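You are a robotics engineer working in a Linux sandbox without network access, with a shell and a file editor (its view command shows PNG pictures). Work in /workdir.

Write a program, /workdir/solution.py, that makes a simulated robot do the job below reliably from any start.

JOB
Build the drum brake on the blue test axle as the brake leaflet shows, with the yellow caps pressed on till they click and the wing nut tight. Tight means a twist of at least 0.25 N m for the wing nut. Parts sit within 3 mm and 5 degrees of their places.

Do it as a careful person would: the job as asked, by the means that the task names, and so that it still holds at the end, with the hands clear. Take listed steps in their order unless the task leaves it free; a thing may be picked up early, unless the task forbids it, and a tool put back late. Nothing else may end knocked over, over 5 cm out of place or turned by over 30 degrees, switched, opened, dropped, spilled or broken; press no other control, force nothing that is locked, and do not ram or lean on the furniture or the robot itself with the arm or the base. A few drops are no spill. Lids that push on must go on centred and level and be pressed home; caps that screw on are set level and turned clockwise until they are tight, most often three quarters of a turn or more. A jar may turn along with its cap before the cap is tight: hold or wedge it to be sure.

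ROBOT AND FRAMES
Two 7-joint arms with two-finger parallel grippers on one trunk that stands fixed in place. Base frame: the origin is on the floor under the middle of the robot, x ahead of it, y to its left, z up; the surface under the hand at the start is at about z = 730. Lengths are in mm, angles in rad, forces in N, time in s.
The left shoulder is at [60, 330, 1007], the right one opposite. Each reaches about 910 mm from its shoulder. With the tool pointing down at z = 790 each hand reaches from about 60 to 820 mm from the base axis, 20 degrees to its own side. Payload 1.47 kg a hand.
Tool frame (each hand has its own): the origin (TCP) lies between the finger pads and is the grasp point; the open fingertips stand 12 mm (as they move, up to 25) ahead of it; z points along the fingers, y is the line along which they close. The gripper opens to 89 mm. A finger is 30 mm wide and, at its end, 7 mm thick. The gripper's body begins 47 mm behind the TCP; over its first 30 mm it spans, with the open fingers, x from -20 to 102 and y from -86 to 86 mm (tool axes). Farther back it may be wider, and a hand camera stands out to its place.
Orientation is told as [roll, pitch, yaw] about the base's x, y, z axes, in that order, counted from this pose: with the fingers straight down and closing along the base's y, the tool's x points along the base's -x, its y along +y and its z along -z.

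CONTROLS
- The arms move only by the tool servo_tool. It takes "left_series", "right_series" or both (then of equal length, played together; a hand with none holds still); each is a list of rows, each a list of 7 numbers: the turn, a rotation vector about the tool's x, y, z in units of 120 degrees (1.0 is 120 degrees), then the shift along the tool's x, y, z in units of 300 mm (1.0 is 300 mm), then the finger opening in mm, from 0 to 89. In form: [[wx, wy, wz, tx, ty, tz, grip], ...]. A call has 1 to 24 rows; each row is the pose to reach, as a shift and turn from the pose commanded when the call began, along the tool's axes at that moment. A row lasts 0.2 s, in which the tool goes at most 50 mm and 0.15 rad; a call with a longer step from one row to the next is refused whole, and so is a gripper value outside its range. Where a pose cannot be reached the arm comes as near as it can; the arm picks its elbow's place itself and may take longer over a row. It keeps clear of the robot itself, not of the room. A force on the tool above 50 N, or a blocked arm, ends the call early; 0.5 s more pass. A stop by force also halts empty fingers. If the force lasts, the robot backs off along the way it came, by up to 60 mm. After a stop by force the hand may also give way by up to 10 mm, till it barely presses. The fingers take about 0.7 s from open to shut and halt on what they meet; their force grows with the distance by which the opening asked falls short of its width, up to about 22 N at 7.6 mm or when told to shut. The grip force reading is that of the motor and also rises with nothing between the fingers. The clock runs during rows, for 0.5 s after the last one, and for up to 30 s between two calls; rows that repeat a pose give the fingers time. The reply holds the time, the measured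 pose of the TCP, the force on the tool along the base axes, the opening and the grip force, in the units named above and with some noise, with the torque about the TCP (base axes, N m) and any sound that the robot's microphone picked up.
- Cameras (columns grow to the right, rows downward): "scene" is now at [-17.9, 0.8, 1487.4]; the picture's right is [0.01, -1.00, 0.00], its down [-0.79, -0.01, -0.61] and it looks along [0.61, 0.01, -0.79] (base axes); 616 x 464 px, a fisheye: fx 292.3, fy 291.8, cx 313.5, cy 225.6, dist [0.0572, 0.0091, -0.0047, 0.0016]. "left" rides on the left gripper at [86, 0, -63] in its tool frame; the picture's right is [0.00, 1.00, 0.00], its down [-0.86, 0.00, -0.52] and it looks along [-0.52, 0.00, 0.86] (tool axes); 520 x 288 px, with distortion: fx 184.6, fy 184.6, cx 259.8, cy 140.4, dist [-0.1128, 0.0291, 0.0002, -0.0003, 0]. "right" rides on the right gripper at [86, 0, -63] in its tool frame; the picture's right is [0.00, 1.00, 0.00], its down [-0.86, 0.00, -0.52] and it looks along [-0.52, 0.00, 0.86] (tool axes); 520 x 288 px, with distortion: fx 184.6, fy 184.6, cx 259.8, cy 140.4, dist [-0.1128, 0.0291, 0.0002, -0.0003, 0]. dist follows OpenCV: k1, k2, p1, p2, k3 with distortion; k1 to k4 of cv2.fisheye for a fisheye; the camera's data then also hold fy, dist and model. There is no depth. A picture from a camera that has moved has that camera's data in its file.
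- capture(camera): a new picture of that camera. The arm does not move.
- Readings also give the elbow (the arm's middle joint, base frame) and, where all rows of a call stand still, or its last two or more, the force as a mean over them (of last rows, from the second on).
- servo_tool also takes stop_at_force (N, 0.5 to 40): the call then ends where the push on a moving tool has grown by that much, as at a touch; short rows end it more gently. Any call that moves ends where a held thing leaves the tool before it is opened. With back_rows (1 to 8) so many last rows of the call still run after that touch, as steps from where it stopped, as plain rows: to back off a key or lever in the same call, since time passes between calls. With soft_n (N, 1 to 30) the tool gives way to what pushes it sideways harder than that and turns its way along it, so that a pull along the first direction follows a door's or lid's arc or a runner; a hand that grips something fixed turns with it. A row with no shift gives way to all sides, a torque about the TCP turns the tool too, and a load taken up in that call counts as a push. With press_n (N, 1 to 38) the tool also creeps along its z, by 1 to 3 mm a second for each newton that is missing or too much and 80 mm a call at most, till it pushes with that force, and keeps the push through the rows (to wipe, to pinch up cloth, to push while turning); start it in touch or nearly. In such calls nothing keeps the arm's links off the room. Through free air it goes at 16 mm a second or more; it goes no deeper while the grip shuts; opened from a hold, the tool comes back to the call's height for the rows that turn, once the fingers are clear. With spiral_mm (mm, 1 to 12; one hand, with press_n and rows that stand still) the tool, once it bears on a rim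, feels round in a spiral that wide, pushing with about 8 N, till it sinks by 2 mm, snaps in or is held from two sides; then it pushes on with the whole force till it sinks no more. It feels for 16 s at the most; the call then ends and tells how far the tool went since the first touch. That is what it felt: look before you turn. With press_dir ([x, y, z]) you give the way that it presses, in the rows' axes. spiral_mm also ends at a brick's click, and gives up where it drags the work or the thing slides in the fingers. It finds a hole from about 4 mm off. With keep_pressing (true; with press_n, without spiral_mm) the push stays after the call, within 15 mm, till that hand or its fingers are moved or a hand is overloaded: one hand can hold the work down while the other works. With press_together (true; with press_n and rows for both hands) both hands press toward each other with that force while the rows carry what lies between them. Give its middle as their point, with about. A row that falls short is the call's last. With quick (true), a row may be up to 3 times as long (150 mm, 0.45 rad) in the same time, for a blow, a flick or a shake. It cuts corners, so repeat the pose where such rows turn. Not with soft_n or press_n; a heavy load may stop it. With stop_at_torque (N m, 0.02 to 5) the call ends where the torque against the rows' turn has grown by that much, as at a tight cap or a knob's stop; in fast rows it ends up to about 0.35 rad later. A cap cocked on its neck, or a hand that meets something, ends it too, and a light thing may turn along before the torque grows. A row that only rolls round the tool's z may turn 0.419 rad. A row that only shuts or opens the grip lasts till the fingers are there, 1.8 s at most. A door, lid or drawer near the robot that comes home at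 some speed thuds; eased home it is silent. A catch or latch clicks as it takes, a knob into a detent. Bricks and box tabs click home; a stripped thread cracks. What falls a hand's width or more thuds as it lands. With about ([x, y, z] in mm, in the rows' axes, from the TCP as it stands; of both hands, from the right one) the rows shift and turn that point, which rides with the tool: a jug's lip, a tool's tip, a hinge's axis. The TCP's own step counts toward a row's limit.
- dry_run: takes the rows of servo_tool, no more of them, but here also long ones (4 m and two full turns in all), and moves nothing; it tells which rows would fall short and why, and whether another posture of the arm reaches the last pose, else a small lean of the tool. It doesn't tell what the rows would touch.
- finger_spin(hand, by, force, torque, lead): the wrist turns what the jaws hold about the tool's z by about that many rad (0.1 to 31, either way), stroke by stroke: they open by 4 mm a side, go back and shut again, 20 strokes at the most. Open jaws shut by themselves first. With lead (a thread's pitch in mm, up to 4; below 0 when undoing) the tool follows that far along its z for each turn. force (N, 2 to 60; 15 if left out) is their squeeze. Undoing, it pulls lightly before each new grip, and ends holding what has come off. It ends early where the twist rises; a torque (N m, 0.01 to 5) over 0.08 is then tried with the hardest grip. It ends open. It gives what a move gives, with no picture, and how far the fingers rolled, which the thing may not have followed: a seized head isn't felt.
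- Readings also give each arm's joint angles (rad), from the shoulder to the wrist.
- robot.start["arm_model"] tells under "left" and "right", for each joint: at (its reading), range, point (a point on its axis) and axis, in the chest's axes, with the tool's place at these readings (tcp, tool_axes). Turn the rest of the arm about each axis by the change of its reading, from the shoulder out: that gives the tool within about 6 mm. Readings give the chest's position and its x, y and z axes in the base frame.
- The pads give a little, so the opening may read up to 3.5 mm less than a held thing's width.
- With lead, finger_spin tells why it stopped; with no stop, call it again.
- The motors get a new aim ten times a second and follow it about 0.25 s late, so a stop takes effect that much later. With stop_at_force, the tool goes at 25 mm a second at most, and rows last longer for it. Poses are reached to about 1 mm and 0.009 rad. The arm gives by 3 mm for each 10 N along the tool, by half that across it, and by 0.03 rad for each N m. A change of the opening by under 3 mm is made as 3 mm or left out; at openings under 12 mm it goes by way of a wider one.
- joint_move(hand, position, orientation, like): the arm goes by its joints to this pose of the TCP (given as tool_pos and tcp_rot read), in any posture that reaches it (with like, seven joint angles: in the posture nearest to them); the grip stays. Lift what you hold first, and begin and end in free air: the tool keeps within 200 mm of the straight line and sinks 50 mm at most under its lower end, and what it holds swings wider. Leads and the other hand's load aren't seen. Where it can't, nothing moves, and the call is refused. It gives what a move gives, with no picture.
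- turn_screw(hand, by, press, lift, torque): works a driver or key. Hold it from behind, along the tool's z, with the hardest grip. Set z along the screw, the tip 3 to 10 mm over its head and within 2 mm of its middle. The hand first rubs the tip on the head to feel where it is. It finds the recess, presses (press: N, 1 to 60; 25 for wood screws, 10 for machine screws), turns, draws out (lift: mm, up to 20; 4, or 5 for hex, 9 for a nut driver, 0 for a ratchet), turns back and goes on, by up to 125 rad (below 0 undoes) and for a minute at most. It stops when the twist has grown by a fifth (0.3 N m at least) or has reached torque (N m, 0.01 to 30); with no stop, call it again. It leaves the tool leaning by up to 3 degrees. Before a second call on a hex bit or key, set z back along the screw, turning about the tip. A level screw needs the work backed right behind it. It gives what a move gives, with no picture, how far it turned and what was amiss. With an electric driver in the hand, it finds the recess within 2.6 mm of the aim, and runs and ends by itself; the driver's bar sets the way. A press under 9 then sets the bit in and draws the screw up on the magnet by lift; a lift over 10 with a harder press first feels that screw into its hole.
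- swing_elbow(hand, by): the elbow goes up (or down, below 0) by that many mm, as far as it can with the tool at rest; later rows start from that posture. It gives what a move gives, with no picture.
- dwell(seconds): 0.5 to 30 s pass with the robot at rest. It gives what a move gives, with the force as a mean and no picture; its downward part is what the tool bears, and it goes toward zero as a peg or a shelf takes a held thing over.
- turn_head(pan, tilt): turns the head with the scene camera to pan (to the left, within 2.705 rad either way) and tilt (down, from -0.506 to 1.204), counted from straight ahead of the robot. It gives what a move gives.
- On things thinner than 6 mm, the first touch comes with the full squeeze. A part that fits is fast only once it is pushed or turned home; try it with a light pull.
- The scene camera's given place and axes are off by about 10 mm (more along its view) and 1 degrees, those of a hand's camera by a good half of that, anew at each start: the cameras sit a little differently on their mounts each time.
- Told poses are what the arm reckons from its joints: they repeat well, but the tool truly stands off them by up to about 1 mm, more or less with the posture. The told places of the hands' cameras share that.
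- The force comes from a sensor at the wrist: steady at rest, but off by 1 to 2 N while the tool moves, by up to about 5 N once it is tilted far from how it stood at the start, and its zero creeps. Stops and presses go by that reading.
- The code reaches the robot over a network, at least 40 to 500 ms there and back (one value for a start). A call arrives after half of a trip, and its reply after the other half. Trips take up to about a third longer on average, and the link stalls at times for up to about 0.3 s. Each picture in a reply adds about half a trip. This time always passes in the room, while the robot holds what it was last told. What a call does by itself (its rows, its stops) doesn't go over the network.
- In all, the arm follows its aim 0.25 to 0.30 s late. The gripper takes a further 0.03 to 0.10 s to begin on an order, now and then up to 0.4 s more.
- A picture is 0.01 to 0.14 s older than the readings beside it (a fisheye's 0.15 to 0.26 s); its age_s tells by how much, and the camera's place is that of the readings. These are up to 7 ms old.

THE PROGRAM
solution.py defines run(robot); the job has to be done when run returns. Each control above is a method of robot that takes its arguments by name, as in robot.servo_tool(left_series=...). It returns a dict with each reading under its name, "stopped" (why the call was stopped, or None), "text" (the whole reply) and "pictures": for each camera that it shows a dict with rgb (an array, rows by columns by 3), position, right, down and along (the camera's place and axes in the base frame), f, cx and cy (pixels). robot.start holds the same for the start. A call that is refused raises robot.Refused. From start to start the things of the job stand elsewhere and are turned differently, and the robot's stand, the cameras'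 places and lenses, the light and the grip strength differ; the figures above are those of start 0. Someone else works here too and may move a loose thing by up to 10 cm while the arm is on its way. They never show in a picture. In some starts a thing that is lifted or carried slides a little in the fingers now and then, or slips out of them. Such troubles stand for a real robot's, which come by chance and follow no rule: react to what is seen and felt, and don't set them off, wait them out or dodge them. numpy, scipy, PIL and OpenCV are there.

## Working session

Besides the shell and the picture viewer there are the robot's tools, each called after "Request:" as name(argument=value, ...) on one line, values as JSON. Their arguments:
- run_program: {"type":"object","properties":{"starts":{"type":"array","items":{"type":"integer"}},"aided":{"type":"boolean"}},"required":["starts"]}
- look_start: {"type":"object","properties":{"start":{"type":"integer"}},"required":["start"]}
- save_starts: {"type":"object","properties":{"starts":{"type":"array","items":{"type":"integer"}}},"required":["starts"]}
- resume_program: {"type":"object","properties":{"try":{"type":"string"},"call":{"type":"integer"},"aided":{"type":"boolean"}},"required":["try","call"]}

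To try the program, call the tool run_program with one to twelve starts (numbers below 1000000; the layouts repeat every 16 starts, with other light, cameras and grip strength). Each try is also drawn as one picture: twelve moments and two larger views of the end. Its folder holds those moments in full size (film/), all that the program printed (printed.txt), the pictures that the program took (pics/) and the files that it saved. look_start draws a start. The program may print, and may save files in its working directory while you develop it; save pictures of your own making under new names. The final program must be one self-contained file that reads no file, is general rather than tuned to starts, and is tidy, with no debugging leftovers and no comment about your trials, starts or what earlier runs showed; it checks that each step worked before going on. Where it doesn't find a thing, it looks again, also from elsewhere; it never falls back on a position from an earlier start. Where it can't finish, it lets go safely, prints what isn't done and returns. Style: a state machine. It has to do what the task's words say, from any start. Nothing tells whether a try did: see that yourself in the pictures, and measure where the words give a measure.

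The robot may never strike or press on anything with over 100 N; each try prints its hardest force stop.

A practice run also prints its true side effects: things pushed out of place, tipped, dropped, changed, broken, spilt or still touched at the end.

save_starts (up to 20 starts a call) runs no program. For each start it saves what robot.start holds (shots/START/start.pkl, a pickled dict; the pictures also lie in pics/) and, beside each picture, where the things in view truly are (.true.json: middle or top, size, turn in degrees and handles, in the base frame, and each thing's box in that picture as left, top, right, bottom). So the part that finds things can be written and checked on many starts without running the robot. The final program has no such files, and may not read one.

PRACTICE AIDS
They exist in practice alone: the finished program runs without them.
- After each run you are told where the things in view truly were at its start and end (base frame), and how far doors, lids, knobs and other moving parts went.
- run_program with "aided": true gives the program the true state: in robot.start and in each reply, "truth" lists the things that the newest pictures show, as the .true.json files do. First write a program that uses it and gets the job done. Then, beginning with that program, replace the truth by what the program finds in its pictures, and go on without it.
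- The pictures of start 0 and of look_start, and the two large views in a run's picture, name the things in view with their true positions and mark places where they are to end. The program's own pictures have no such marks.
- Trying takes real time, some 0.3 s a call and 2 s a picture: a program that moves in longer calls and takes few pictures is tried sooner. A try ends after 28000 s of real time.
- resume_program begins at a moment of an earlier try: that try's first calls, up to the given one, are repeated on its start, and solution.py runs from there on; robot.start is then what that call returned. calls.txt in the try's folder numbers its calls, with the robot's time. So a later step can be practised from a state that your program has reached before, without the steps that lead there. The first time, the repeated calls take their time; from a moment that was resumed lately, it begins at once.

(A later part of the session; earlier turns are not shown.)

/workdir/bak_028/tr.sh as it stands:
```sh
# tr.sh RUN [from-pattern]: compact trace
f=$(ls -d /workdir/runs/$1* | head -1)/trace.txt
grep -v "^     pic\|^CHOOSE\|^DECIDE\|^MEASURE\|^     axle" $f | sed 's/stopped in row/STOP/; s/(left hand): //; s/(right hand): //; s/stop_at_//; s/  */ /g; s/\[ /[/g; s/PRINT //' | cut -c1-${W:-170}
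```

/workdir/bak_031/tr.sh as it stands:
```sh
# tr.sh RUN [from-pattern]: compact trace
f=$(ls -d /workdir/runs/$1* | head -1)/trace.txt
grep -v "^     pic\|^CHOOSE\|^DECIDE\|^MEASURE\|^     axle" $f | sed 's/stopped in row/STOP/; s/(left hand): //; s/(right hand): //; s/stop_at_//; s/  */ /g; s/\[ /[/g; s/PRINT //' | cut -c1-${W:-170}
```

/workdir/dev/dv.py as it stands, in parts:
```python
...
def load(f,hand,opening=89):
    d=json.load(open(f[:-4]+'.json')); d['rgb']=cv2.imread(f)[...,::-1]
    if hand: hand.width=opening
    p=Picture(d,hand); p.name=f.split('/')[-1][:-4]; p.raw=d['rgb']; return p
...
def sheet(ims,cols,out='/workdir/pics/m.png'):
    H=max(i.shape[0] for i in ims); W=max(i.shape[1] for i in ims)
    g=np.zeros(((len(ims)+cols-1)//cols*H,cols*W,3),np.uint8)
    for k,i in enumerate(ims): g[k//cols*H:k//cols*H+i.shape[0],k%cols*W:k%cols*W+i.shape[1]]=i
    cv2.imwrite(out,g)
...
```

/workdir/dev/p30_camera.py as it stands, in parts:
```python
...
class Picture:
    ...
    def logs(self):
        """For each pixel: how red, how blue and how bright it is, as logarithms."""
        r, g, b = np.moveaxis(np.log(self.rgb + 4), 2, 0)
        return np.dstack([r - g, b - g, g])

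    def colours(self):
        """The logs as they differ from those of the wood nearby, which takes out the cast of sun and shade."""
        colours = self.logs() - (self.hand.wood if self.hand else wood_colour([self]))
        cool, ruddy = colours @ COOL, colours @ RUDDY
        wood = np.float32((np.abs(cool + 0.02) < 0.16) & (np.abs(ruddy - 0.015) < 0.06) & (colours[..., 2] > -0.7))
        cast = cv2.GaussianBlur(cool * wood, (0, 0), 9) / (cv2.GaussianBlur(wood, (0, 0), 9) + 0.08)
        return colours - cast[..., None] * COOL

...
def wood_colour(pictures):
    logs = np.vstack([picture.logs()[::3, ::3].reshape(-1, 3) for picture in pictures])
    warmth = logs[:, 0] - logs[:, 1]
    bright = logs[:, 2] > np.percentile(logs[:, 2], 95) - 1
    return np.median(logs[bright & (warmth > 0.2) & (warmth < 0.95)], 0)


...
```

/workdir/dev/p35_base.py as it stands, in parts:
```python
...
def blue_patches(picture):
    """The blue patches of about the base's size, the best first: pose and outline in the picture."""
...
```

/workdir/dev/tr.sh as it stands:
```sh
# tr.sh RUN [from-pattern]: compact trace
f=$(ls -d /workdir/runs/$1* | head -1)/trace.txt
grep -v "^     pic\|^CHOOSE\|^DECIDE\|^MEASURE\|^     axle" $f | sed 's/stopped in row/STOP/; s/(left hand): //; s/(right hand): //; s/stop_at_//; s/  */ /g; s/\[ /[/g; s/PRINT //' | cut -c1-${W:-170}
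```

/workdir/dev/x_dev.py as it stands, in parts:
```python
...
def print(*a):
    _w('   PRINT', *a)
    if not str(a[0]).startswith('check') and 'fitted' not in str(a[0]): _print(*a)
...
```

Request:
run_program(starts=[274,279,280,281,283,284,285,287])

```text
start 274: the program ran to its end; ended at 1448 s after 1069 calls; force stops 0; side effects: none; picture: runs/032_start274/film.png
truly, at the start (base frame, mm): backing plate middle [279.0, 188.0, 749.0], turned 80.0 degrees; brake cam middle [192.0, -69.0, 752.0], turned -92.0 degrees; leading shoe middle [271.0, -321.0, 741.0], turned 145.0 degrees; trailing shoe middle [266.0, 9.0, 741.0], turned -169.0 degrees; return spring middle [260.0, -167.0, 735.0], turned 159.0 degrees; return spring middle [274.0, -89.0, 735.0], turned -156.0 degrees; link plate middle [478.0, -214.0, 749.0], turned -88.0 degrees; axle sleeve middle [406.0, -234.0, 754.0], turned 132.0 degrees; brake drum middle [495.0, 194.0, 756.0], turned -23.0 degrees; axle washer middle [476.0, -151.0, 749.0], turned -88.0 degrees; pin cap middle [416.0, -380.0, 736.0], turned -132.0 degrees; pin cap middle [434.0, -29.0, 744.0], turned -93.0 degrees; wing nut middle [360.0, -320.0, 742.0], turned -123.0 degrees; brake parts board middle [478.0, -239.0, 747.0], turned -88.0 degrees; brake leaflet middle [719.0, -73.0, 863.0], turned -87.0 degrees
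truly, at the end (base frame, mm): backing plate middle [410.0, -11.0, 779.0], turned -89.0 degrees; brake cam middle [367.0, 0.0, 767.0], turned -89.0 degrees; leading shoe middle [411.0, -29.0, 776.0], turned -89.0 degrees; trailing shoe middle [410.0, 29.0, 776.0], turned -89.0 degrees; return spring middle [432.0, 1.0, 780.0], turned 90.0 degrees; return spring middle [388.0, 0.0, 780.0], turned -90.0 degrees; link plate middle [451.0, 1.0, 788.0], turned -89.0 degrees; axle sleeve middle [410.0, 0.0, 790.0], turned 162.0 degrees; brake drum middle [410.0, 0.0, 796.0], turned -4.0 degrees; axle washer middle [410.0, 0.0, 823.0], turned -73.0 degrees; pin cap middle [451.0, 14.0, 796.0], turned -99.0 degrees; pin cap middle [452.0, -12.0, 796.0], turned -96.0 degrees; wing nut middle [410.0, 0.0, 837.0], turned 119.0 degrees; red tape gun middle [393.0, 442.0, 759.0], turned 5.0 degrees; brown carton back bottom flap middle [281.0, 670.0, 741.0], turned to 0.0 degrees (shut 90.0, open 0.0); brown carton back wall middle [370.0, 670.0, 741.0], turned to 178.0 degrees (shut 90.0, open 0.0)
truly, parts that move: brown carton right bottom flap turns from 90 (shut) to 0 (open) degrees: -0 at the start, -0 to -0 on the way, -0 at the end; brown carton right wall turns from 90 (shut) to 0 (open) degrees: 2 at the start, 2 to 2 on the way, 2 at the end; brown carton back bottom flap turns from 90 (shut) to 0 (open) degrees: 0 at the start, 0 to 0 on the way, 0 at the end; brown carton back wall turns from 90 (shut) to 0 (open) degrees: 178 at the start, 178 to 178 on the way, 178 at the end; brown carton right top flap turns from 90 (shut) to 0 (open) degrees: -0 at the start, -0 to -0 on the way, -0 at the end
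wing nut tightened to 0.50 N m
left 0 rss 671 cpu 151 real 1474 12:07

start 279: the program ran to its end; ended at 1919 s after 1281 calls; force stops 0; side effects: none; picture: runs/032_start279/film.png
truly, at the start (base frame, mm): backing plate middle [393.0, 234.0, 749.0], turned 82.0 degrees; brake cam middle [595.0, -6.0, 752.0], turned 117.0 degrees; leading shoe middle [365.0, -276.0, 741.0], turned -12.0 degrees; trailing shoe middle [372.0, 8.0, 741.0], turned -165.0 degrees; return spring middle [467.0, -24.0, 743.0], turned 169.0 degrees; return spring middle [451.0, -116.0, 735.0], turned 177.0 degrees; link plate middle [560.0, -210.0, 749.0], turned -90.0 degrees; axle sleeve middle [390.0, -362.0, 744.0], turned -117.0 degrees; brake drum middle [603.0, 227.0, 756.0], turned 64.0 degrees; axle washer middle [560.0, -147.0, 749.0], turned -90.0 degrees; pin cap middle [596.0, -236.0, 746.0], turned 11.0 degrees; pin cap middle [740.0, -251.0, 736.0], turned 116.0 degrees; wing nut middle [811.0, -285.0, 742.0], turned -150.0 degrees; brake parts board middle [560.0, -235.0, 747.0], turned -90.0 degrees; red tape gun middle [493.0, 442.0, 759.0], turned 5.0 degrees; brake leaflet middle [830.0, 50.0, 863.0], turned -95.0 degrees
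truly, at the end (base frame, mm): backing plate middle [510.0, -11.0, 779.0], turned -90.0 degrees; brake cam middle [468.0, -1.0, 767.0], turned 91.0 degrees; leading shoe middle [511.0, -30.0, 776.0], turned -90.0 degrees; trailing shoe middle [510.0, 28.0, 776.0], turned -89.0 degrees; return spring middle [532.0, -1.0, 780.0], turned 91.0 degrees; return spring middle [488.0, -1.0, 780.0], turned -89.0 degrees; link plate middle [551.0, 0.0, 788.0], turned -90.0 degrees; axle sleeve middle [510.0, 0.0, 790.0], turned -71.0 degrees; brake drum middle [510.0, 0.0, 796.0], turned 55.0 degrees; axle washer middle [510.0, 0.0, 823.0], turned -75.0 degrees; pin cap middle [552.0, -13.0, 796.0], turned 38.0 degrees; pin cap middle [552.0, 13.0, 796.0], turned 146.0 degrees; wing nut middle [510.0, 0.0, 837.0], turned -74.0 degrees; red tape gun middle [493.0, 442.0, 759.0], turned 5.0 degrees; brown carton back bottom flap middle [381.0, 670.0, 741.0], turned to 0.0 degrees (shut 90.0, open 0.0); brown carton back wall middle [470.0, 670.0, 741.0], turned to 178.0 degrees (shut 90.0, open 0.0)
truly, parts that move: brown carton right bottom flap turns from 90 (shut) to 0 (open) degrees: -0 at the start, -0 to -0 on the way, -0 at the end; brown carton back bottom flap turns from 90 (shut) to 0 (open) degrees: 0 at the start, 0 to 0 on the way, 0 at the end; brown carton back wall turns from 90 (shut) to 0 (open) degrees: 178 at the start, 178 to 178 on the way, 178 at the end; brown carton back top flap turns from 90 (shut) to 0 (open) degrees: 0 at the start, 0 to 0 on the way, 0 at the end; brown carton right wall turns from 90 (shut) to 0 (open) degrees: 2 at the start, 2 to 2 on the way, 2 at the end; brown carton right top flap turns from 90 (shut) to 0 (open) degrees: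 -0 at the start, -0 to -0 on the way, -0 at the end
the spring slipped out
wing nut tightened to 0.77 N m
left 0 rss 513 cpu 271 real 1866 12:10

start 280: the program ran to its end; ended at 1749 s after 1168 calls; force stops 1, the hardest at 52 N; side effects: none; picture: runs/032_start280/film.png
truly, at the start (base frame, mm): backing plate middle [460.0, 139.0, 749.0], turned -145.0 degrees; brake cam middle [549.0, -266.0, 750.0], turned -7.0 degrees; leading shoe middle [440.0, -378.0, 741.0], turned 142.0 degrees; trailing shoe middle [441.0, -197.0, 741.0], turned 135.0 degrees; return spring middle [670.0, -57.0, 735.0], turned -90.0 degrees; return spring middle [682.0, -273.0, 745.0], turned -139.0 degrees; link plate middle [624.0, -266.0, 749.0], turned -87.0 degrees; axle sleeve middle [690.0, -373.0, 754.0], turned 76.0 degrees; brake drum middle [647.0, 145.0, 756.0], turned 97.0 degrees; axle washer middle [620.0, -203.0, 749.0], turned -87.0 degrees; pin cap middle [447.0, -103.0, 736.0], turned 45.0 degrees; pin cap middle [537.0, -69.0, 744.0], turned 114.0 degrees; wing nut middle [446.0, -42.0, 742.0], turned 7.0 degrees
truly, at the end (base frame, mm): backing plate middle [560.0, -60.0, 779.0], turned -90.0 degrees; brake cam middle [518.0, -50.0, 767.0], turned -90.0 degrees; leading shoe middle [561.0, -78.0, 776.0], turned -90.0 degrees; trailing shoe middle [561.0, -21.0, 776.0], turned -90.0 degrees; return spring middle [538.0, -50.0, 780.0], turned -90.0 degrees; return spring middle [582.0, -50.0, 780.0], turned -90.0 degrees; link plate middle [601.0, -49.0, 788.0], turned -90.0 degrees; axle sleeve middle [561.0, -50.0, 790.0], turned 106.0 degrees; brake drum middle [561.0, -50.0, 796.0], turned 54.0 degrees; axle washer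 middle [560.0, -50.0, 823.0], turned -72.0 degrees; pin cap middle [602.0, -62.0, 796.0], turned 44.0 degrees; pin cap middle [602.0, -36.0, 796.0], turned 95.0 degrees; wing nut middle [560.0, -50.0, 837.0], turned -163.0 degrees; brown carton back bottom flap middle [431.0, 620.0, 741.0], turned to 0.0 degrees (shut 90.0, open 0.0); red tape gun middle [543.0, 392.0, 759.0], turned 5.0 degrees; brown carton back wall middle [520.0, 620.0, 741.0], turned to 178.0 degrees (shut 90.0, open 0.0)
truly, parts that move: brown carton right bottom flap turns from 90 (shut) to 0 (open) degrees: -0 at the start, -0 to -0 on the way, -0 at the end; brown carton back bottom flap turns from 90 (shut) to 0 (open) degrees: 0 at the start, 0 to 0 on the way, 0 at the end; brown carton right wall turns from 90 (shut) to 0 (open) degrees: 2 at the start, 2 to 2 on the way, 2 at the end; brown carton right top flap turns from 90 (shut) to 0 (open) degrees: -0 at the start, -0 to -0 on the way, -0 at the end; brown carton back wall turns from 90 (shut) to 0 (open) degrees: 178 at the start, 178 to 178 on the way, 178 at the end; light switch rocker turns from -7 (shut) to 7 (open) degrees: 7 at the start, 7 to 7 on the way, 7 at the end; brown carton back top flap turns from 90 (shut) to 0 (open) degrees: 0 at the start, 0 to 0 on the way, 0 at the end
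the cap slipped out
measure_seat: out of reach
measure_seat: out of reach
wing nut tightened to 0.64 N m
left 0 rss 748 cpu 299 real 1680 12:07

start 281: the program ran to its end; ended at 779 s after 461 calls; force stops 0; side effects: none; picture: runs/032_start281/film.png
truly, at the start (base frame, mm): backing plate middle [517.0, 316.0, 749.0], turned -93.0 degrees; brake cam middle [770.0, -172.0, 752.0], turned -143.0 degrees; leading shoe middle [481.0, -108.0, 741.0], turned 69.0 degrees; trailing shoe middle [484.0, 192.0, 741.0], turned -94.0 degrees; return spring middle [589.0, -168.0, 745.0], turned -101.0 degrees; return spring middle [579.0, 83.0, 743.0], turned -97.0 degrees; link plate middle [648.0, -97.0, 749.0], turned -89.0 degrees; axle sleeve middle [716.0, 114.0, 744.0], turned -23.0 degrees; brake drum middle [697.0, 369.0, 756.0], turned -97.0 degrees; axle washer middle [646.0, -34.0, 749.0], turned -89.0 degrees; pin cap middle [753.0, 54.0, 736.0], turned 108.0 degrees; pin cap middle [697.0, 39.0, 736.0], turned -116.0 degrees; wing nut middle [465.0, -20.0, 742.0], turned 47.0 degrees; brake parts board middle [648.0, -122.0, 747.0], turned -89.0 degrees
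truly, at the end (base frame, mm): backing plate middle [610.0, 90.0, 779.0], turned -90.0 degrees; brake cam middle [568.0, 101.0, 767.0], turned -90.0 degrees; leading shoe middle [611.0, 72.0, 776.0], turned -90.0 degrees; trailing shoe middle [611.0, 129.0, 776.0], turned -90.0 degrees; return spring middle [589.0, -168.0, 745.0], turned -101.0 degrees; return spring middle [634.0, 240.0, 735.0], turned -68.0 degrees; link plate middle [648.0, -97.0, 749.0], turned -89.0 degrees; axle sleeve middle [716.0, 114.0, 744.0], turned -23.0 degrees; brake drum middle [697.0, 369.0, 756.0], turned -97.0 degrees; axle washer middle [646.0, -34.0, 749.0], turned -89.0 degrees; pin cap middle [753.0, 54.0, 736.0], turned 108.0 degrees; pin cap middle [697.0, 39.0, 736.0], turned -116.0 degrees; wing nut middle [465.0, -20.0, 742.0], turned 47.0 degrees; red tape gun middle [593.0, 542.0, 759.0], turned 5.0 degrees
truly, parts that move: brown carton right bottom flap turns from 90 (shut) to 0 (open) degrees: -0 at the start, -0 to -0 on the way, -0 at the end; brown carton back bottom flap turns from 90 (shut) to 0 (open) degrees: 0 at the start, 0 to 0 on the way, 0 at the end; brown carton right wall turns from 90 (shut) to 0 (open) degrees: 2 at the start, 2 to 2 on the way, 2 at the end; brown carton right top flap turns from 90 (shut) to 0 (open) degrees: -0 at the start, -0 to -0 on the way, -0 at the end; light switch rocker turns from -7 (shut) to 7 (open) degrees: 7 at the start, 7 to 7 on the way, 7 at the end; brown carton back wall turns from 90 (shut) to 0 (open) degrees: 178 at the start, 178 to 178 on the way, 178 at the end; brown carton back top flap turns from 90 (shut) to 0 (open) degrees: 0 at the start, 0 to 0 on the way, 0 at the end
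not done: spring, spring, link, cap, cap, sleeve, drum, washer, nut
left 9 rss 520 cpu 87 real 953 11:55

start 283: the program ran to its end; ended at 16 s after 12 calls; force stops 0; side effects: none; picture: runs/032_start283/film.png
truly, at the start (base frame, mm): backing plate middle [407.0, 333.0, 749.0], turned -111.0 degrees; brake cam middle [650.0, 175.0, 752.0], turned -176.0 degrees; leading shoe middle [318.0, -231.0, 741.0], turned 170.0 degrees; trailing shoe middle [397.0, 149.0, 741.0], turned -30.0 degrees; return spring middle [557.0, 108.0, 743.0], turned -141.0 degrees; return spring middle [374.0, 27.0, 735.0], turned 44.0 degrees; link plate middle [516.0, -128.0, 749.0], turned -94.0 degrees; axle sleeve middle [441.0, -8.0, 744.0], turned 94.0 degrees; brake drum middle [620.0, 281.0, 756.0], turned 3.0 degrees; axle washer middle [521.0, -65.0, 749.0], turned -94.0 degrees; pin cap middle [590.0, -241.0, 746.0], turned -157.0 degrees; pin cap middle [383.0, -255.0, 736.0], turned 142.0 degrees; wing nut middle [343.0, -109.0, 742.0], turned 157.0 degrees; brake parts board middle [514.0, -153.0, 747.0], turned -94.0 degrees
truly, at the end (base frame, mm): backing plate middle [407.0, 333.0, 749.0], turned -111.0 degrees; brake cam middle [650.0, 175.0, 752.0], turned -176.0 degrees; leading shoe middle [318.0, -231.0, 741.0], turned 170.0 degrees; trailing shoe middle [397.0, 149.0, 741.0], turned -30.0 degrees; return spring middle [557.0, 108.0, 743.0], turned -141.0 degrees; return spring middle [374.0, 27.0, 735.0], turned 44.0 degrees; link plate middle [516.0, -128.0, 749.0], turned -94.0 degrees; axle sleeve middle [441.0, -8.0, 744.0], turned 94.0 degrees; brake drum middle [620.0, 281.0, 756.0], turned 3.0 degrees; axle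 washer middle [521.0, -65.0, 749.0], turned -94.0 degrees; pin cap middle [590.0, -241.0, 746.0], turned -157.0 degrees; pin cap middle [383.0, -255.0, 736.0], turned 142.0 degrees; wing nut middle [343.0, -109.0, 742.0], turned 157.0 degrees; red tape gun middle [493.0, 542.0, 759.0], turned 5.0 degrees; brown carton right bottom flap middle [385.0, 735.0, 734.0], turned to -0.0 degrees (shut 90.0, open 0.0); brown carton back bottom flap middle [381.0, 770.0, 741.0], turned to 0.0 degrees (shut 90.0, open 0.0)
truly, parts that move: brown carton right bottom flap turns from 90 (shut) to 0 (open) degrees: -0 at the start, -0 to -0 on the way, -0 at the end; brown carton back bottom flap turns from 90 (shut) to 0 (open) degrees: 0 at the start, 0 to 0 on the way, 0 at the end
not done: plate, cam, leading shoe, trailing shoe, spring, spring, link, cap, cap, sleeve, drum, washer, nut
left 13 rss 110 cpu 0 real 34 11:42

start 284: the program ran to its end; ended at 1649 s after 1086 calls; force stops 0; side effects: none; picture: runs/032_start284/film.png
truly, at the start (base frame, mm): backing plate middle [433.0, 225.0, 749.0], turned -107.0 degrees; brake cam middle [721.0, 27.0, 752.0], turned 93.0 degrees; leading shoe middle [452.0, -343.0, 741.0], turned -131.0 degrees; trailing shoe middle [471.0, -204.0, 741.0], turned 29.0 degrees; return spring middle [429.0, -67.0, 735.0], turned -130.0 degrees; return spring middle [549.0, -196.0, 745.0], turned 102.0 degrees; link plate middle [630.0, -196.0, 749.0], turned -85.0 degrees; axle sleeve middle [397.0, 17.0, 744.0], turned -64.0 degrees; brake drum middle [609.0, 170.0, 756.0], turned 86.0 degrees; axle washer middle [624.0, -134.0, 749.0], turned -85.0 degrees; pin cap middle [563.0, -374.0, 736.0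], turned 45.0 degrees; pin cap middle [666.0, -24.0, 736.0], turned 115.0 degrees; wing nut middle [573.0, -47.0, 750.0], turned -57.0 degrees; red tape gun middle [543.0, 442.0, 759.0], turned 5.0 degrees; brake parts board middle [632.0, -221.0, 747.0], turned -85.0 degrees
truly, at the end (base frame, mm): backing plate middle [560.0, -11.0, 779.0], turned -90.0 degrees; brake cam middle [518.0, 0.0, 767.0], turned 90.0 degrees; leading shoe middle [560.0, -30.0, 776.0], turned -90.0 degrees; trailing shoe middle [561.0, 29.0, 776.0], turned -90.0 degrees; return spring middle [538.0, 0.0, 780.0], turned -90.0 degrees; return spring middle [581.0, -1.0, 780.0], turned 89.0 degrees; link plate middle [601.0, 0.0, 788.0], turned -90.0 degrees; brake drum middle [560.0, 0.0, 796.0], turned 54.0 degrees; axle washer middle [560.0, 0.0, 823.0], turned -71.0 degrees; pin cap middle [602.0, 13.0, 796.0], turned 89.0 degrees; pin cap middle [602.0, -13.0, 796.0], turned 119.0 degrees; wing nut middle [560.0, 0.0, 837.0], turned 36.0 degrees; red tape gun middle [543.0, 442.0, 759.0], turned 5.0 degrees; brown carton back bottom flap middle [431.0, 670.0, 741.0], turned to 0.0 degrees (shut 90.0, open 0.0); brown carton back wall middle [520.0, 670.0, 741.0], turned to 178.0 degrees (shut 90.0, open 0.0)
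truly, parts that move: brown carton right bottom flap turns from 90 (shut) to 0 (open) degrees: -0 at the start, -0 to -0 on the way, -0 at the end; brown carton back bottom flap turns from 90 (shut) to 0 (open) degrees: 0 at the start, 0 to 0 on the way, 0 at the end; brown carton back wall turns from 90 (shut) to 0 (open) degrees: 178 at the start, 178 to 178 on the way, 178 at the end; brown carton right wall turns from 90 (shut) to 0 (open) degrees: 2 at the start, 2 to 2 on the way, 2 at the end; brown carton right top flap turns from 90 (shut) to 0 (open) degrees: -0 at the start, -0 to -0 on the way, -0 at the end; brown carton back top flap turns from 90 (shut) to 0 (open) degrees: 0 at the start, 0 to 0 on the way, 0 at the end
wing nut tightened to 0.51 N m
left 0 rss 723 cpu 279 real 1647 12:09

start 285: the program ran to its end; ended at 1498 s after 1059 calls; force stops 0; side effects: none; picture: runs/032_start285/film.png
truly, at the start (base frame, mm): backing plate middle [364.0, 216.0, 749.0], turned 51.0 degrees; brake cam middle [482.0, -289.0, 762.0], turned -92.0 degrees; leading shoe middle [346.0, -290.0, 741.0], turned 80.0 degrees; trailing shoe middle [315.0, -18.0, 741.0], turned -26.0 degrees; return spring middle [583.0, -311.0, 745.0], turned 49.0 degrees; return spring middle [609.0, -226.0, 740.0], turned 119.0 degrees; link plate middle [510.0, -210.0, 749.0], turned -90.0 degrees; axle sleeve middle [422.0, -359.0, 744.0], turned 63.0 degrees; brake drum middle [562.0, 150.0, 756.0], turned 95.0 degrees; axle washer middle [510.0, -147.0, 749.0], turned -90.0 degrees; pin cap middle [472.0, -242.0, 746.0], turned 2.0 degrees; pin cap middle [464.0, -50.0, 744.0], turned 112.0 degrees; wing nut middle [335.0, -159.0, 742.0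], turned -100.0 degrees; brake parts board middle [510.0, -235.0, 747.0], turned -90.0 degrees; brake leaflet middle [752.0, -31.0, 863.0], turned -91.0 degrees
truly, at the end (base frame, mm): backing plate middle [460.0, -11.0, 779.0], turned -90.0 degrees; brake cam middle [418.0, 0.0, 767.0], turned -90.0 degrees; leading shoe middle [461.0, -29.0, 776.0], turned -91.0 degrees; trailing shoe middle [461.0, 29.0, 776.0], turned -91.0 degrees; return spring middle [481.0, 0.0, 780.0], turned 90.0 degrees; return spring middle [438.0, 0.0, 780.0], turned 90.0 degrees; link plate middle [501.0, 0.0, 788.0], turned -90.0 degrees; axle sleeve middle [460.0, 0.0, 790.0], turned 111.0 degrees; brake drum middle [460.0, 1.0, 796.0], turned 54.0 degrees; axle washer middle [460.0, 0.0, 823.0], turned -75.0 degrees; pin cap middle [502.0, 13.0, 796.0], turned 32.0 degrees; pin cap middle [502.0, -13.0, 796.0], turned 111.0 degrees; wing nut middle [460.0, 0.0, 837.0], turned -72.0 degrees; red tape gun middle [443.0, 442.0, 759.0], turned 5.0 degrees; brown carton back bottom flap middle [331.0, 670.0, 741.0], turned to 0.0 degrees (shut 90.0, open 0.0); brown carton back wall middle [420.0, 670.0, 741.0], turned to 178.0 degrees (shut 90.0, open 0.0)
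truly, parts that move: brown carton right bottom flap turns from 90 (shut) to 0 (open) degrees: -0 at the start, -0 to -0 on the way, -0 at the end; brown carton back bottom flap turns from 90 (shut) to 0 (open) degrees: 0 at the start, 0 to 0 on the way, 0 at the end; brown carton back wall turns from 90 (shut) to 0 (open) degrees: 178 at the start, 178 to 178 on the way, 178 at the end; brown carton right wall turns from 90 (shut) to 0 (open) degrees: 2 at the start, 2 to 2 on the way, 2 at the end; brown carton right top flap turns from 90 (shut) to 0 (open) degrees: -0 at the start, -0 to -0 on the way, -0 at the end; brown carton back top flap turns from 90 (shut) to 0 (open) degrees: 0 at the start, 0 to 0 on the way, 0 at the end
wing nut tightened to 0.60 N m
left 0 rss 680 cpu 177 real 1432 12:03

start 287: the program ran to its end; ended at 1570 s after 1081 calls; force stops 0; side effects: none; picture: runs/032_start287/film.png
truly, at the start (base frame, mm): backing plate middle [386.0, 223.0, 749.0], turned -170.0 degrees; brake cam middle [442.0, -56.0, 752.0], turned -51.0 degrees; leading shoe middle [353.0, -286.0, 741.0], turned 16.0 degrees; trailing shoe middle [373.0, 28.0, 741.0], turned -113.0 degrees; return spring middle [575.0, -97.0, 741.0], turned -178.0 degrees; return spring middle [398.0, -404.0, 735.0], turned -178.0 degrees; link plate middle [560.0, -260.0, 749.0], turned -90.0 degrees; axle sleeve middle [529.0, -18.0, 752.0], turned 135.0 degrees; brake drum middle [591.0, 208.0, 756.0], turned -8.0 degrees; axle washer middle [560.0, -197.0, 749.0], turned -90.0 degrees; pin cap middle [654.0, -94.0, 736.0], turned -31.0 degrees; pin cap middle [389.0, -89.0, 736.0], turned 116.0 degrees; wing nut middle [408.0, -161.0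, 742.0], turned 3.0 degrees; red tape gun middle [493.0, 392.0, 759.0], turned 5.0 degrees; brake parts board middle [560.0, -285.0, 747.0], turned -90.0 degrees
truly, at the end (base frame, mm): backing plate middle [510.0, -60.0, 779.0], turned -90.0 degrees; brake cam middle [468.0, -50.0, 767.0], turned -90.0 degrees; leading shoe middle [511.0, -78.0, 776.0], turned -91.0 degrees; trailing shoe middle [511.0, -20.0, 776.0], turned -90.0 degrees; return spring middle [488.0, -49.0, 780.0], turned -89.0 degrees; return spring middle [531.0, -50.0, 780.0], turned -90.0 degrees; link plate middle [551.0, -49.0, 788.0], turned -90.0 degrees; axle sleeve middle [510.0, -50.0, 790.0], turned 120.0 degrees; brake drum middle [510.0, -50.0, 796.0], turned -17.0 degrees; axle washer middle [509.0, -50.0, 823.0], turned -76.0 degrees; pin cap middle [552.0, -36.0, 796.0], turned -17.0 degrees; wing nut middle [510.0, -50.0, 837.0], turned 96.0 degrees; red tape gun middle [493.0, 392.0, 759.0], turned 5.0 degrees; brown carton back bottom flap middle [381.0, 620.0, 741.0], turned to 0.0 degrees (shut 90.0, open 0.0); brown carton back wall middle [470.0, 620.0, 741.0], turned to 178.0 degrees (shut 90.0, open 0.0); brake parts board middle [560.0, -285.0, 747.0], turned -90.0 degrees
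truly, parts that move: brown carton right bottom flap turns from 90 (shut) to 0 (open) degrees: -0 at the start, -0 to -0 on the way, -0 at the end; brown carton back bottom flap turns from 90 (shut) to 0 (open) degrees: 0 at the start, 0 to 0 on the way, 0 at the end; brown carton right wall turns from 90 (shut) to 0 (open) degrees: 2 at the start, 2 to 2 on the way, 2 at the end; brown carton back wall turns from 90 (shut) to 0 (open) degrees: 178 at the start, 178 to 178 on the way, 178 at the end; brown carton right top flap turns from 90 (shut) to 0 (open) degrees: -0 at the start, -0 to -0 on the way, -0 at the end; brown carton back top flap turns from 90 (shut) to 0 (open) degrees: 0 at the start, 0 to 0 on the way, 0 at the end
wing nut tightened to 0.54 N m
left 0 rss 505 cpu 144 real 1570 12:08
```

```bash
cd /workdir/dev; W=200 sh tr.sh 032_start281 | grep -v "^ #\|^ cloud\|^EXTRACT\|^ check held\|^ held" | tail -32; cat /workdir/runs/032_start283/trace.txt; ls /workdir/runs/032_start283/pics; python3 - <<'EOF'
from dv import *
fs=sorted(glob.glob('/workdir/runs/032_start283/pics/*scene.png'))
sheet([cv2.imread(f) for f in fs[:4]],2)
EOF
```

```text
INSPECT #327 t533 cpu72 leading shoe 
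 near leading shoe score 4871 match 0.72 moved 2.7 [608.3 101.8 762.6][0. -0. -89.4]
CHECK #338 t552 cpu73 leading shoe 
 check leading shoe [-0.55 -1.16 -0.51 0. -0. 0.01]
 leading shoe fitted
INSPECT #338 t552 cpu73 trailing shoe 
 near trailing shoe score 12354 match 0.75 moved 2.4 [480.7 163.3 729. ][-0. -0. -93.1]
 plan left cost 0.46 w 9.7 open 23.7 15.7 fall 0.3 tool [-50.1 0. 39.9][0. 0. -90.] goal None
PICK #359 t587 cpu76 trailing shoe [2.81 -0.83 -2.15]
INSERT #376 t608 cpu76 trailing shoe 
INSPECT #390 t632 cpu77 trailing shoe 
 near trailing shoe score 4246 match 0.80 moved 1.2 [609.6 101.9 762.3][-0. 0. -90.]
CHECK #401 t652 cpu78 trailing shoe 
 check trailing shoe [-0.33 0.38 -0.48 0. 0. -0. ]
 trailing shoe fitted
CLOSE_SHOES #401 t652 cpu78 trailing shoe 
 check pinch 74.8 [0. 0.2 0.7]
INSPECT #411 t669 cpu78 spring 
 near spring score 2153 match 0.64 moved 1.5 [632.9 240.7 733.6][-0. 0. -67.3]
MAKE_ROOM #422 t689 cpu80 spring 
INSPECT #422 t689 cpu80 spring 
 near spring score 2527 match 0.71 moved 1.1 [632.4 240.1 733.6][0. -0. 112.2]
MAKE_ROOM #434 t715 cpu82 spring 
INSPECT #434 t715 cpu82 spring 
 near spring score 2581 match 0.74 moved 0.9 [632.1 239.4 733.6][-0. 0. -67.6]
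MAKE_ROOM #446 t742 cpu85 spring 
INSPECT #446 t742 cpu85 spring 
 near spring score 2323 match 0.69 moved 0.1 [632.1 239.4 733.6][-0. 0. -67.7]
MAKE_ROOM #458 t768 cpu87 spring 
GIVE_UP #458 t768 cpu87 spring 
 not done: spring, spring, link, cap, cap, sleeve, drum, washer, nut
FINISH #458 t768 cpu87 spring 
FIND_BASE #0 t0 cpu0  
FIND_BASE #6 t9 cpu0  
FIND_BASE #8 t11 cpu0  
FIND_BASE #10 t13 cpu0  
FIND_BASE #12 t16 cpu0  
GIVE_UP #12 t16 cpu0  
   PRINT not done: plate, cam, leading shoe, trailing shoe, spring, spring, link, cap, cap, sleeve, drum, washer, nut
FINISH #12 t16 cpu0  
000_left.json
000_left.png
000_right.json
000_right.png
000_scene.json
000_scene.png
007_scene.json
007_scene.png
009_scene.json
009_scene.png
011_scene.json
011_scene.png
013_scene.json
013_scene.png
```

View /workdir/pics/m.png

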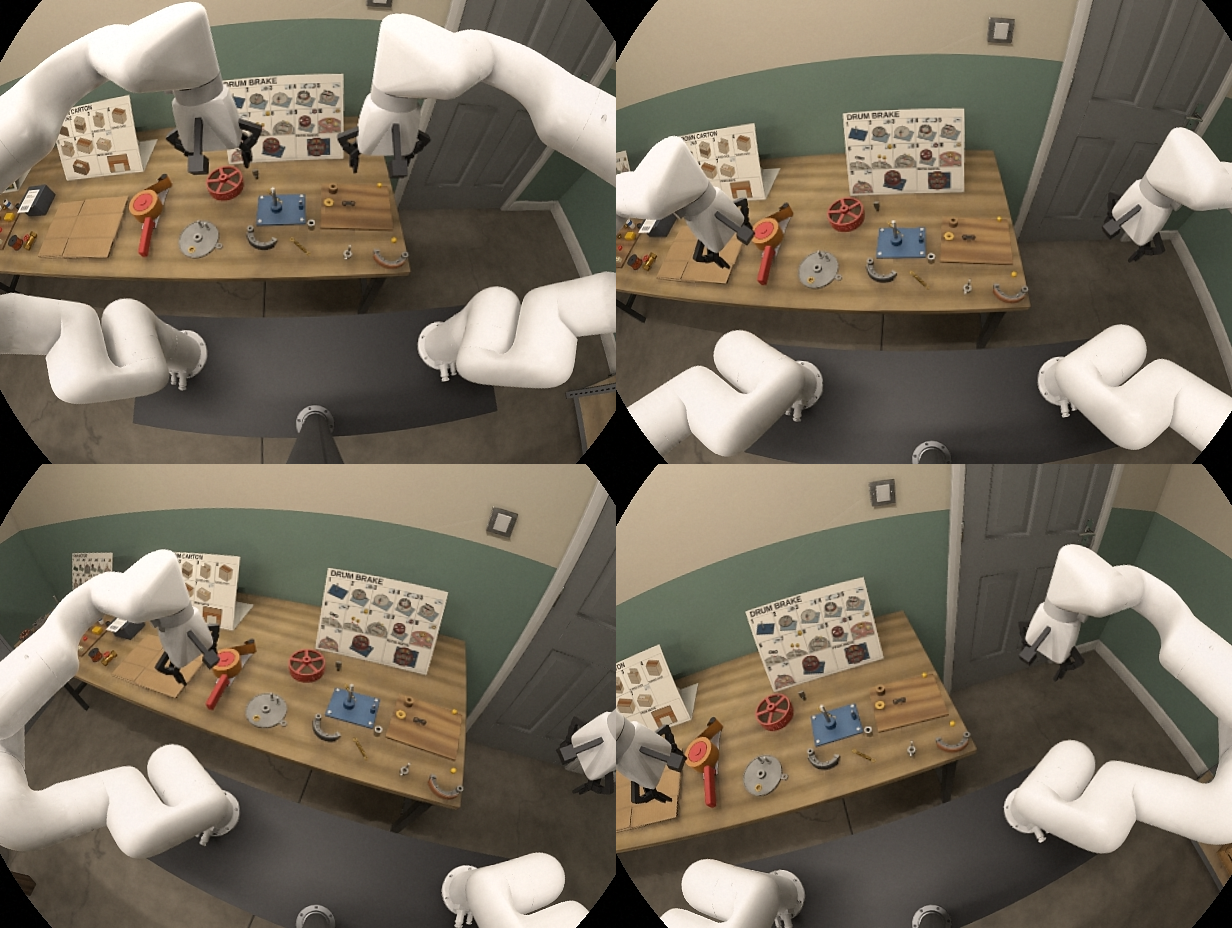

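```bash
cd /workdir/dev; cat > t20.py <<'EOF'
from dv import *
fs=sorted(glob.glob('/workdir/runs/03[12]*/pics/0[01]*_scene.png'))+sorted(glob.glob('/workdir/shots/2*/pics/000_scene.png'))
for f in fs:
    if '/runs/' in f and '/000_' in f: continue
    p=load(f,None); red,blue,_=np.moveaxis(p.colours(),2,0); d=blue-red; L=p.logs(); raw=L[...,1]-L[...,0]
    b=blue_patches(p)
    big=cv2.erode(d,np.ones((4,4))); 
    print(f.split('/')[-3],f[-13:-10],'wood',wood_colour([p]),'blue %.2f'%np.sort(big.ravel())[-150],'raw %.2f'%np.sort(cv2.erode(raw,np.ones((4,4))).ravel())[-150],len(b),b and b[0][0][:2,3])
EOF
timeout 300 python3 t20.py
```

```text
031_start256 007 wood [ 0.19 -0.32  4.87] blue 0.95 raw 0.46 1 [452.51  40.81]
031_start257 007 wood [ 0.13 -0.2   4.99] blue 0.71 raw 0.33 0 []
031_start257 009 wood [ 0.13 -0.2   4.89] blue 0.71 raw 0.33 1 [403.89 -20.89]
031_start259 007 wood [ 0.17 -0.34  4.82] blue 0.91 raw 0.43 1 [413.56  86.46]
031_start260 007 wood [ 0.11 -0.17  4.84] blue 0.83 raw 0.51 1 [600.54   5.35]
031_start261 009 wood [ 0.11 -0.2   4.91] blue 0.79 raw 0.40 1 [494.6  -76.55]
031_start262 007 wood [ 0.16 -0.32  4.88] blue 0.91 raw 0.44 1 [447.57 134.86]
031_start264 007 wood [ 0.13 -0.21  4.91] blue 0.88 raw 0.44 1 [583.39 -91.8 ]
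031_start266 007 wood [ 0.16 -0.21  5.04] blue 0.89 raw 0.44 1 [566.76   2.75]
032_start274 007 wood [ 0.12 -0.19  4.85] blue 0.79 raw 0.42 1 [417.25  -6.74]
032_start279 007 wood [ 0.13 -0.19  4.82] blue 0.69 raw 0.34 0 []
032_start279 009 wood [ 0.13 -0.19  4.75] blue 0.71 raw 0.35 0 []
032_start279 011 wood [ 0.13 -0.2   4.83] blue 0.71 raw 0.35 1 [500.77 -14.23]
032_start280 007 wood [ 0.15 -0.23  4.96] blue 0.82 raw 0.37 1 [549.45 -65.87]
032_start281 007 wood [ 0.08 -0.2   4.83] blue 0.85 raw 0.54 1 [638.2   91.09]
032_start283 007 wood [ 0.11 -0.19  4.94] blue 0.69 raw 0.34 0 []
032_start283 009 wood [ 0.11 -0.18  4.91] blue 0.68 raw 0.34 0 []
032_start283 011 wood [ 0.11 -0.19  4.91] blue 0.70 raw 0.34 0 []
032_start283 013 wood [ 0.11 -0.19  4.95] blue 0.69 raw 0.33 0 []
032_start284 007 wood [ 0.17 -0.32  4.81] blue 1.00 raw 0.49 1 [580.14  -3.65]
032_start285 007 wood [ 0.16 -0.26  4.95] blue 0.96 raw 0.49 1 [450.56 -16.83]
032_start287 007 wood [ 0.1  -0.22  4.99] blue 0.76 raw 0.41 1 [508.49 -59.71]
2 000 wood [ 0.19 -0.3   4.59] blue 1.06 raw 0.59 1 [412.41 -14.94]
200 000 wood [ 0.18 -0.32  4.76] blue 0.99 raw 0.49 1 [553.08 -64.8 ]
201 000 wood [ 0.16 -0.34  4.82] blue 0.86 raw 0.32 1 [600.68 112.61]
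202 000 wood [ 0.12 -0.32  4.96] blue 0.86 raw 0.44 1 [552.2  -48.36]
203 000 wood [ 0.12 -0.18  4.82] blue 0.74 raw 0.41 1 [506.84  67.26]
204 000 wood [ 0.17 -0.33  4.71] blue 0.88 raw 0.41 1 [588.5   -2.56]
205 000 wood [ 0.16 -0.34  4.83] blue 0.93 raw 0.44 1 [449.17  -6.19]
206 000 wood [ 0.18 -0.33  4.65] blue 0.92 raw 0.41 1 [468.96  82.61]
207 000 wood [ 0.18 -0.32  4.66] blue 1.04 raw 0.55 1 [512.18 -70.23]
208 000 wood [ 0.17 -0.33  4.9 ] blue 0.90 raw 0.40 1 [449.54  19.19]
209 000 wood [ 0.16 -0.31  4.84] blue 0.97 raw 0.49 1 [409.29 -14.73]
210 000 wood [ 0.12 -0.18  4.73] blue 0.78 raw 0.42 1 [416.92 -21.11]
211 000 wood [ 0.17 -0.32  4.74] blue 0.97 raw 0.49 1 [395.32  76.81]
212 000 wood [ 0.09 -0.19  4.87] blue 0.83 raw 0.51 1 [584.85 -12.99]
213 000 wood [ 0.13 -0.22  4.91] blue 0.70 raw 0.32 0 []
214 000 wood [ 0.19 -0.26  4.71] blue 1.00 raw 0.53 1 [471.87 145.78]
215 000 wood [ 0.16 -0.33  4.85] blue 0.87 raw 0.40 1 [512.15  -2.55]
216 000 wood [ 0.13 -0.23  4.86] blue 0.84 raw 0.40 1 [559.45 -65.37]
217 000 wood [ 0.11 -0.18  5.01] blue 0.75 raw 0.43 1 [606.29  86.54]
218 000 wood [ 0.17 -0.35  4.87] blue 0.90 raw 0.39 1 [558.27 -16.72]
219 000 wood [ 0.14 -0.17  4.7 ] blue 0.79 raw 0.42 1 [527.73  52.97]
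```

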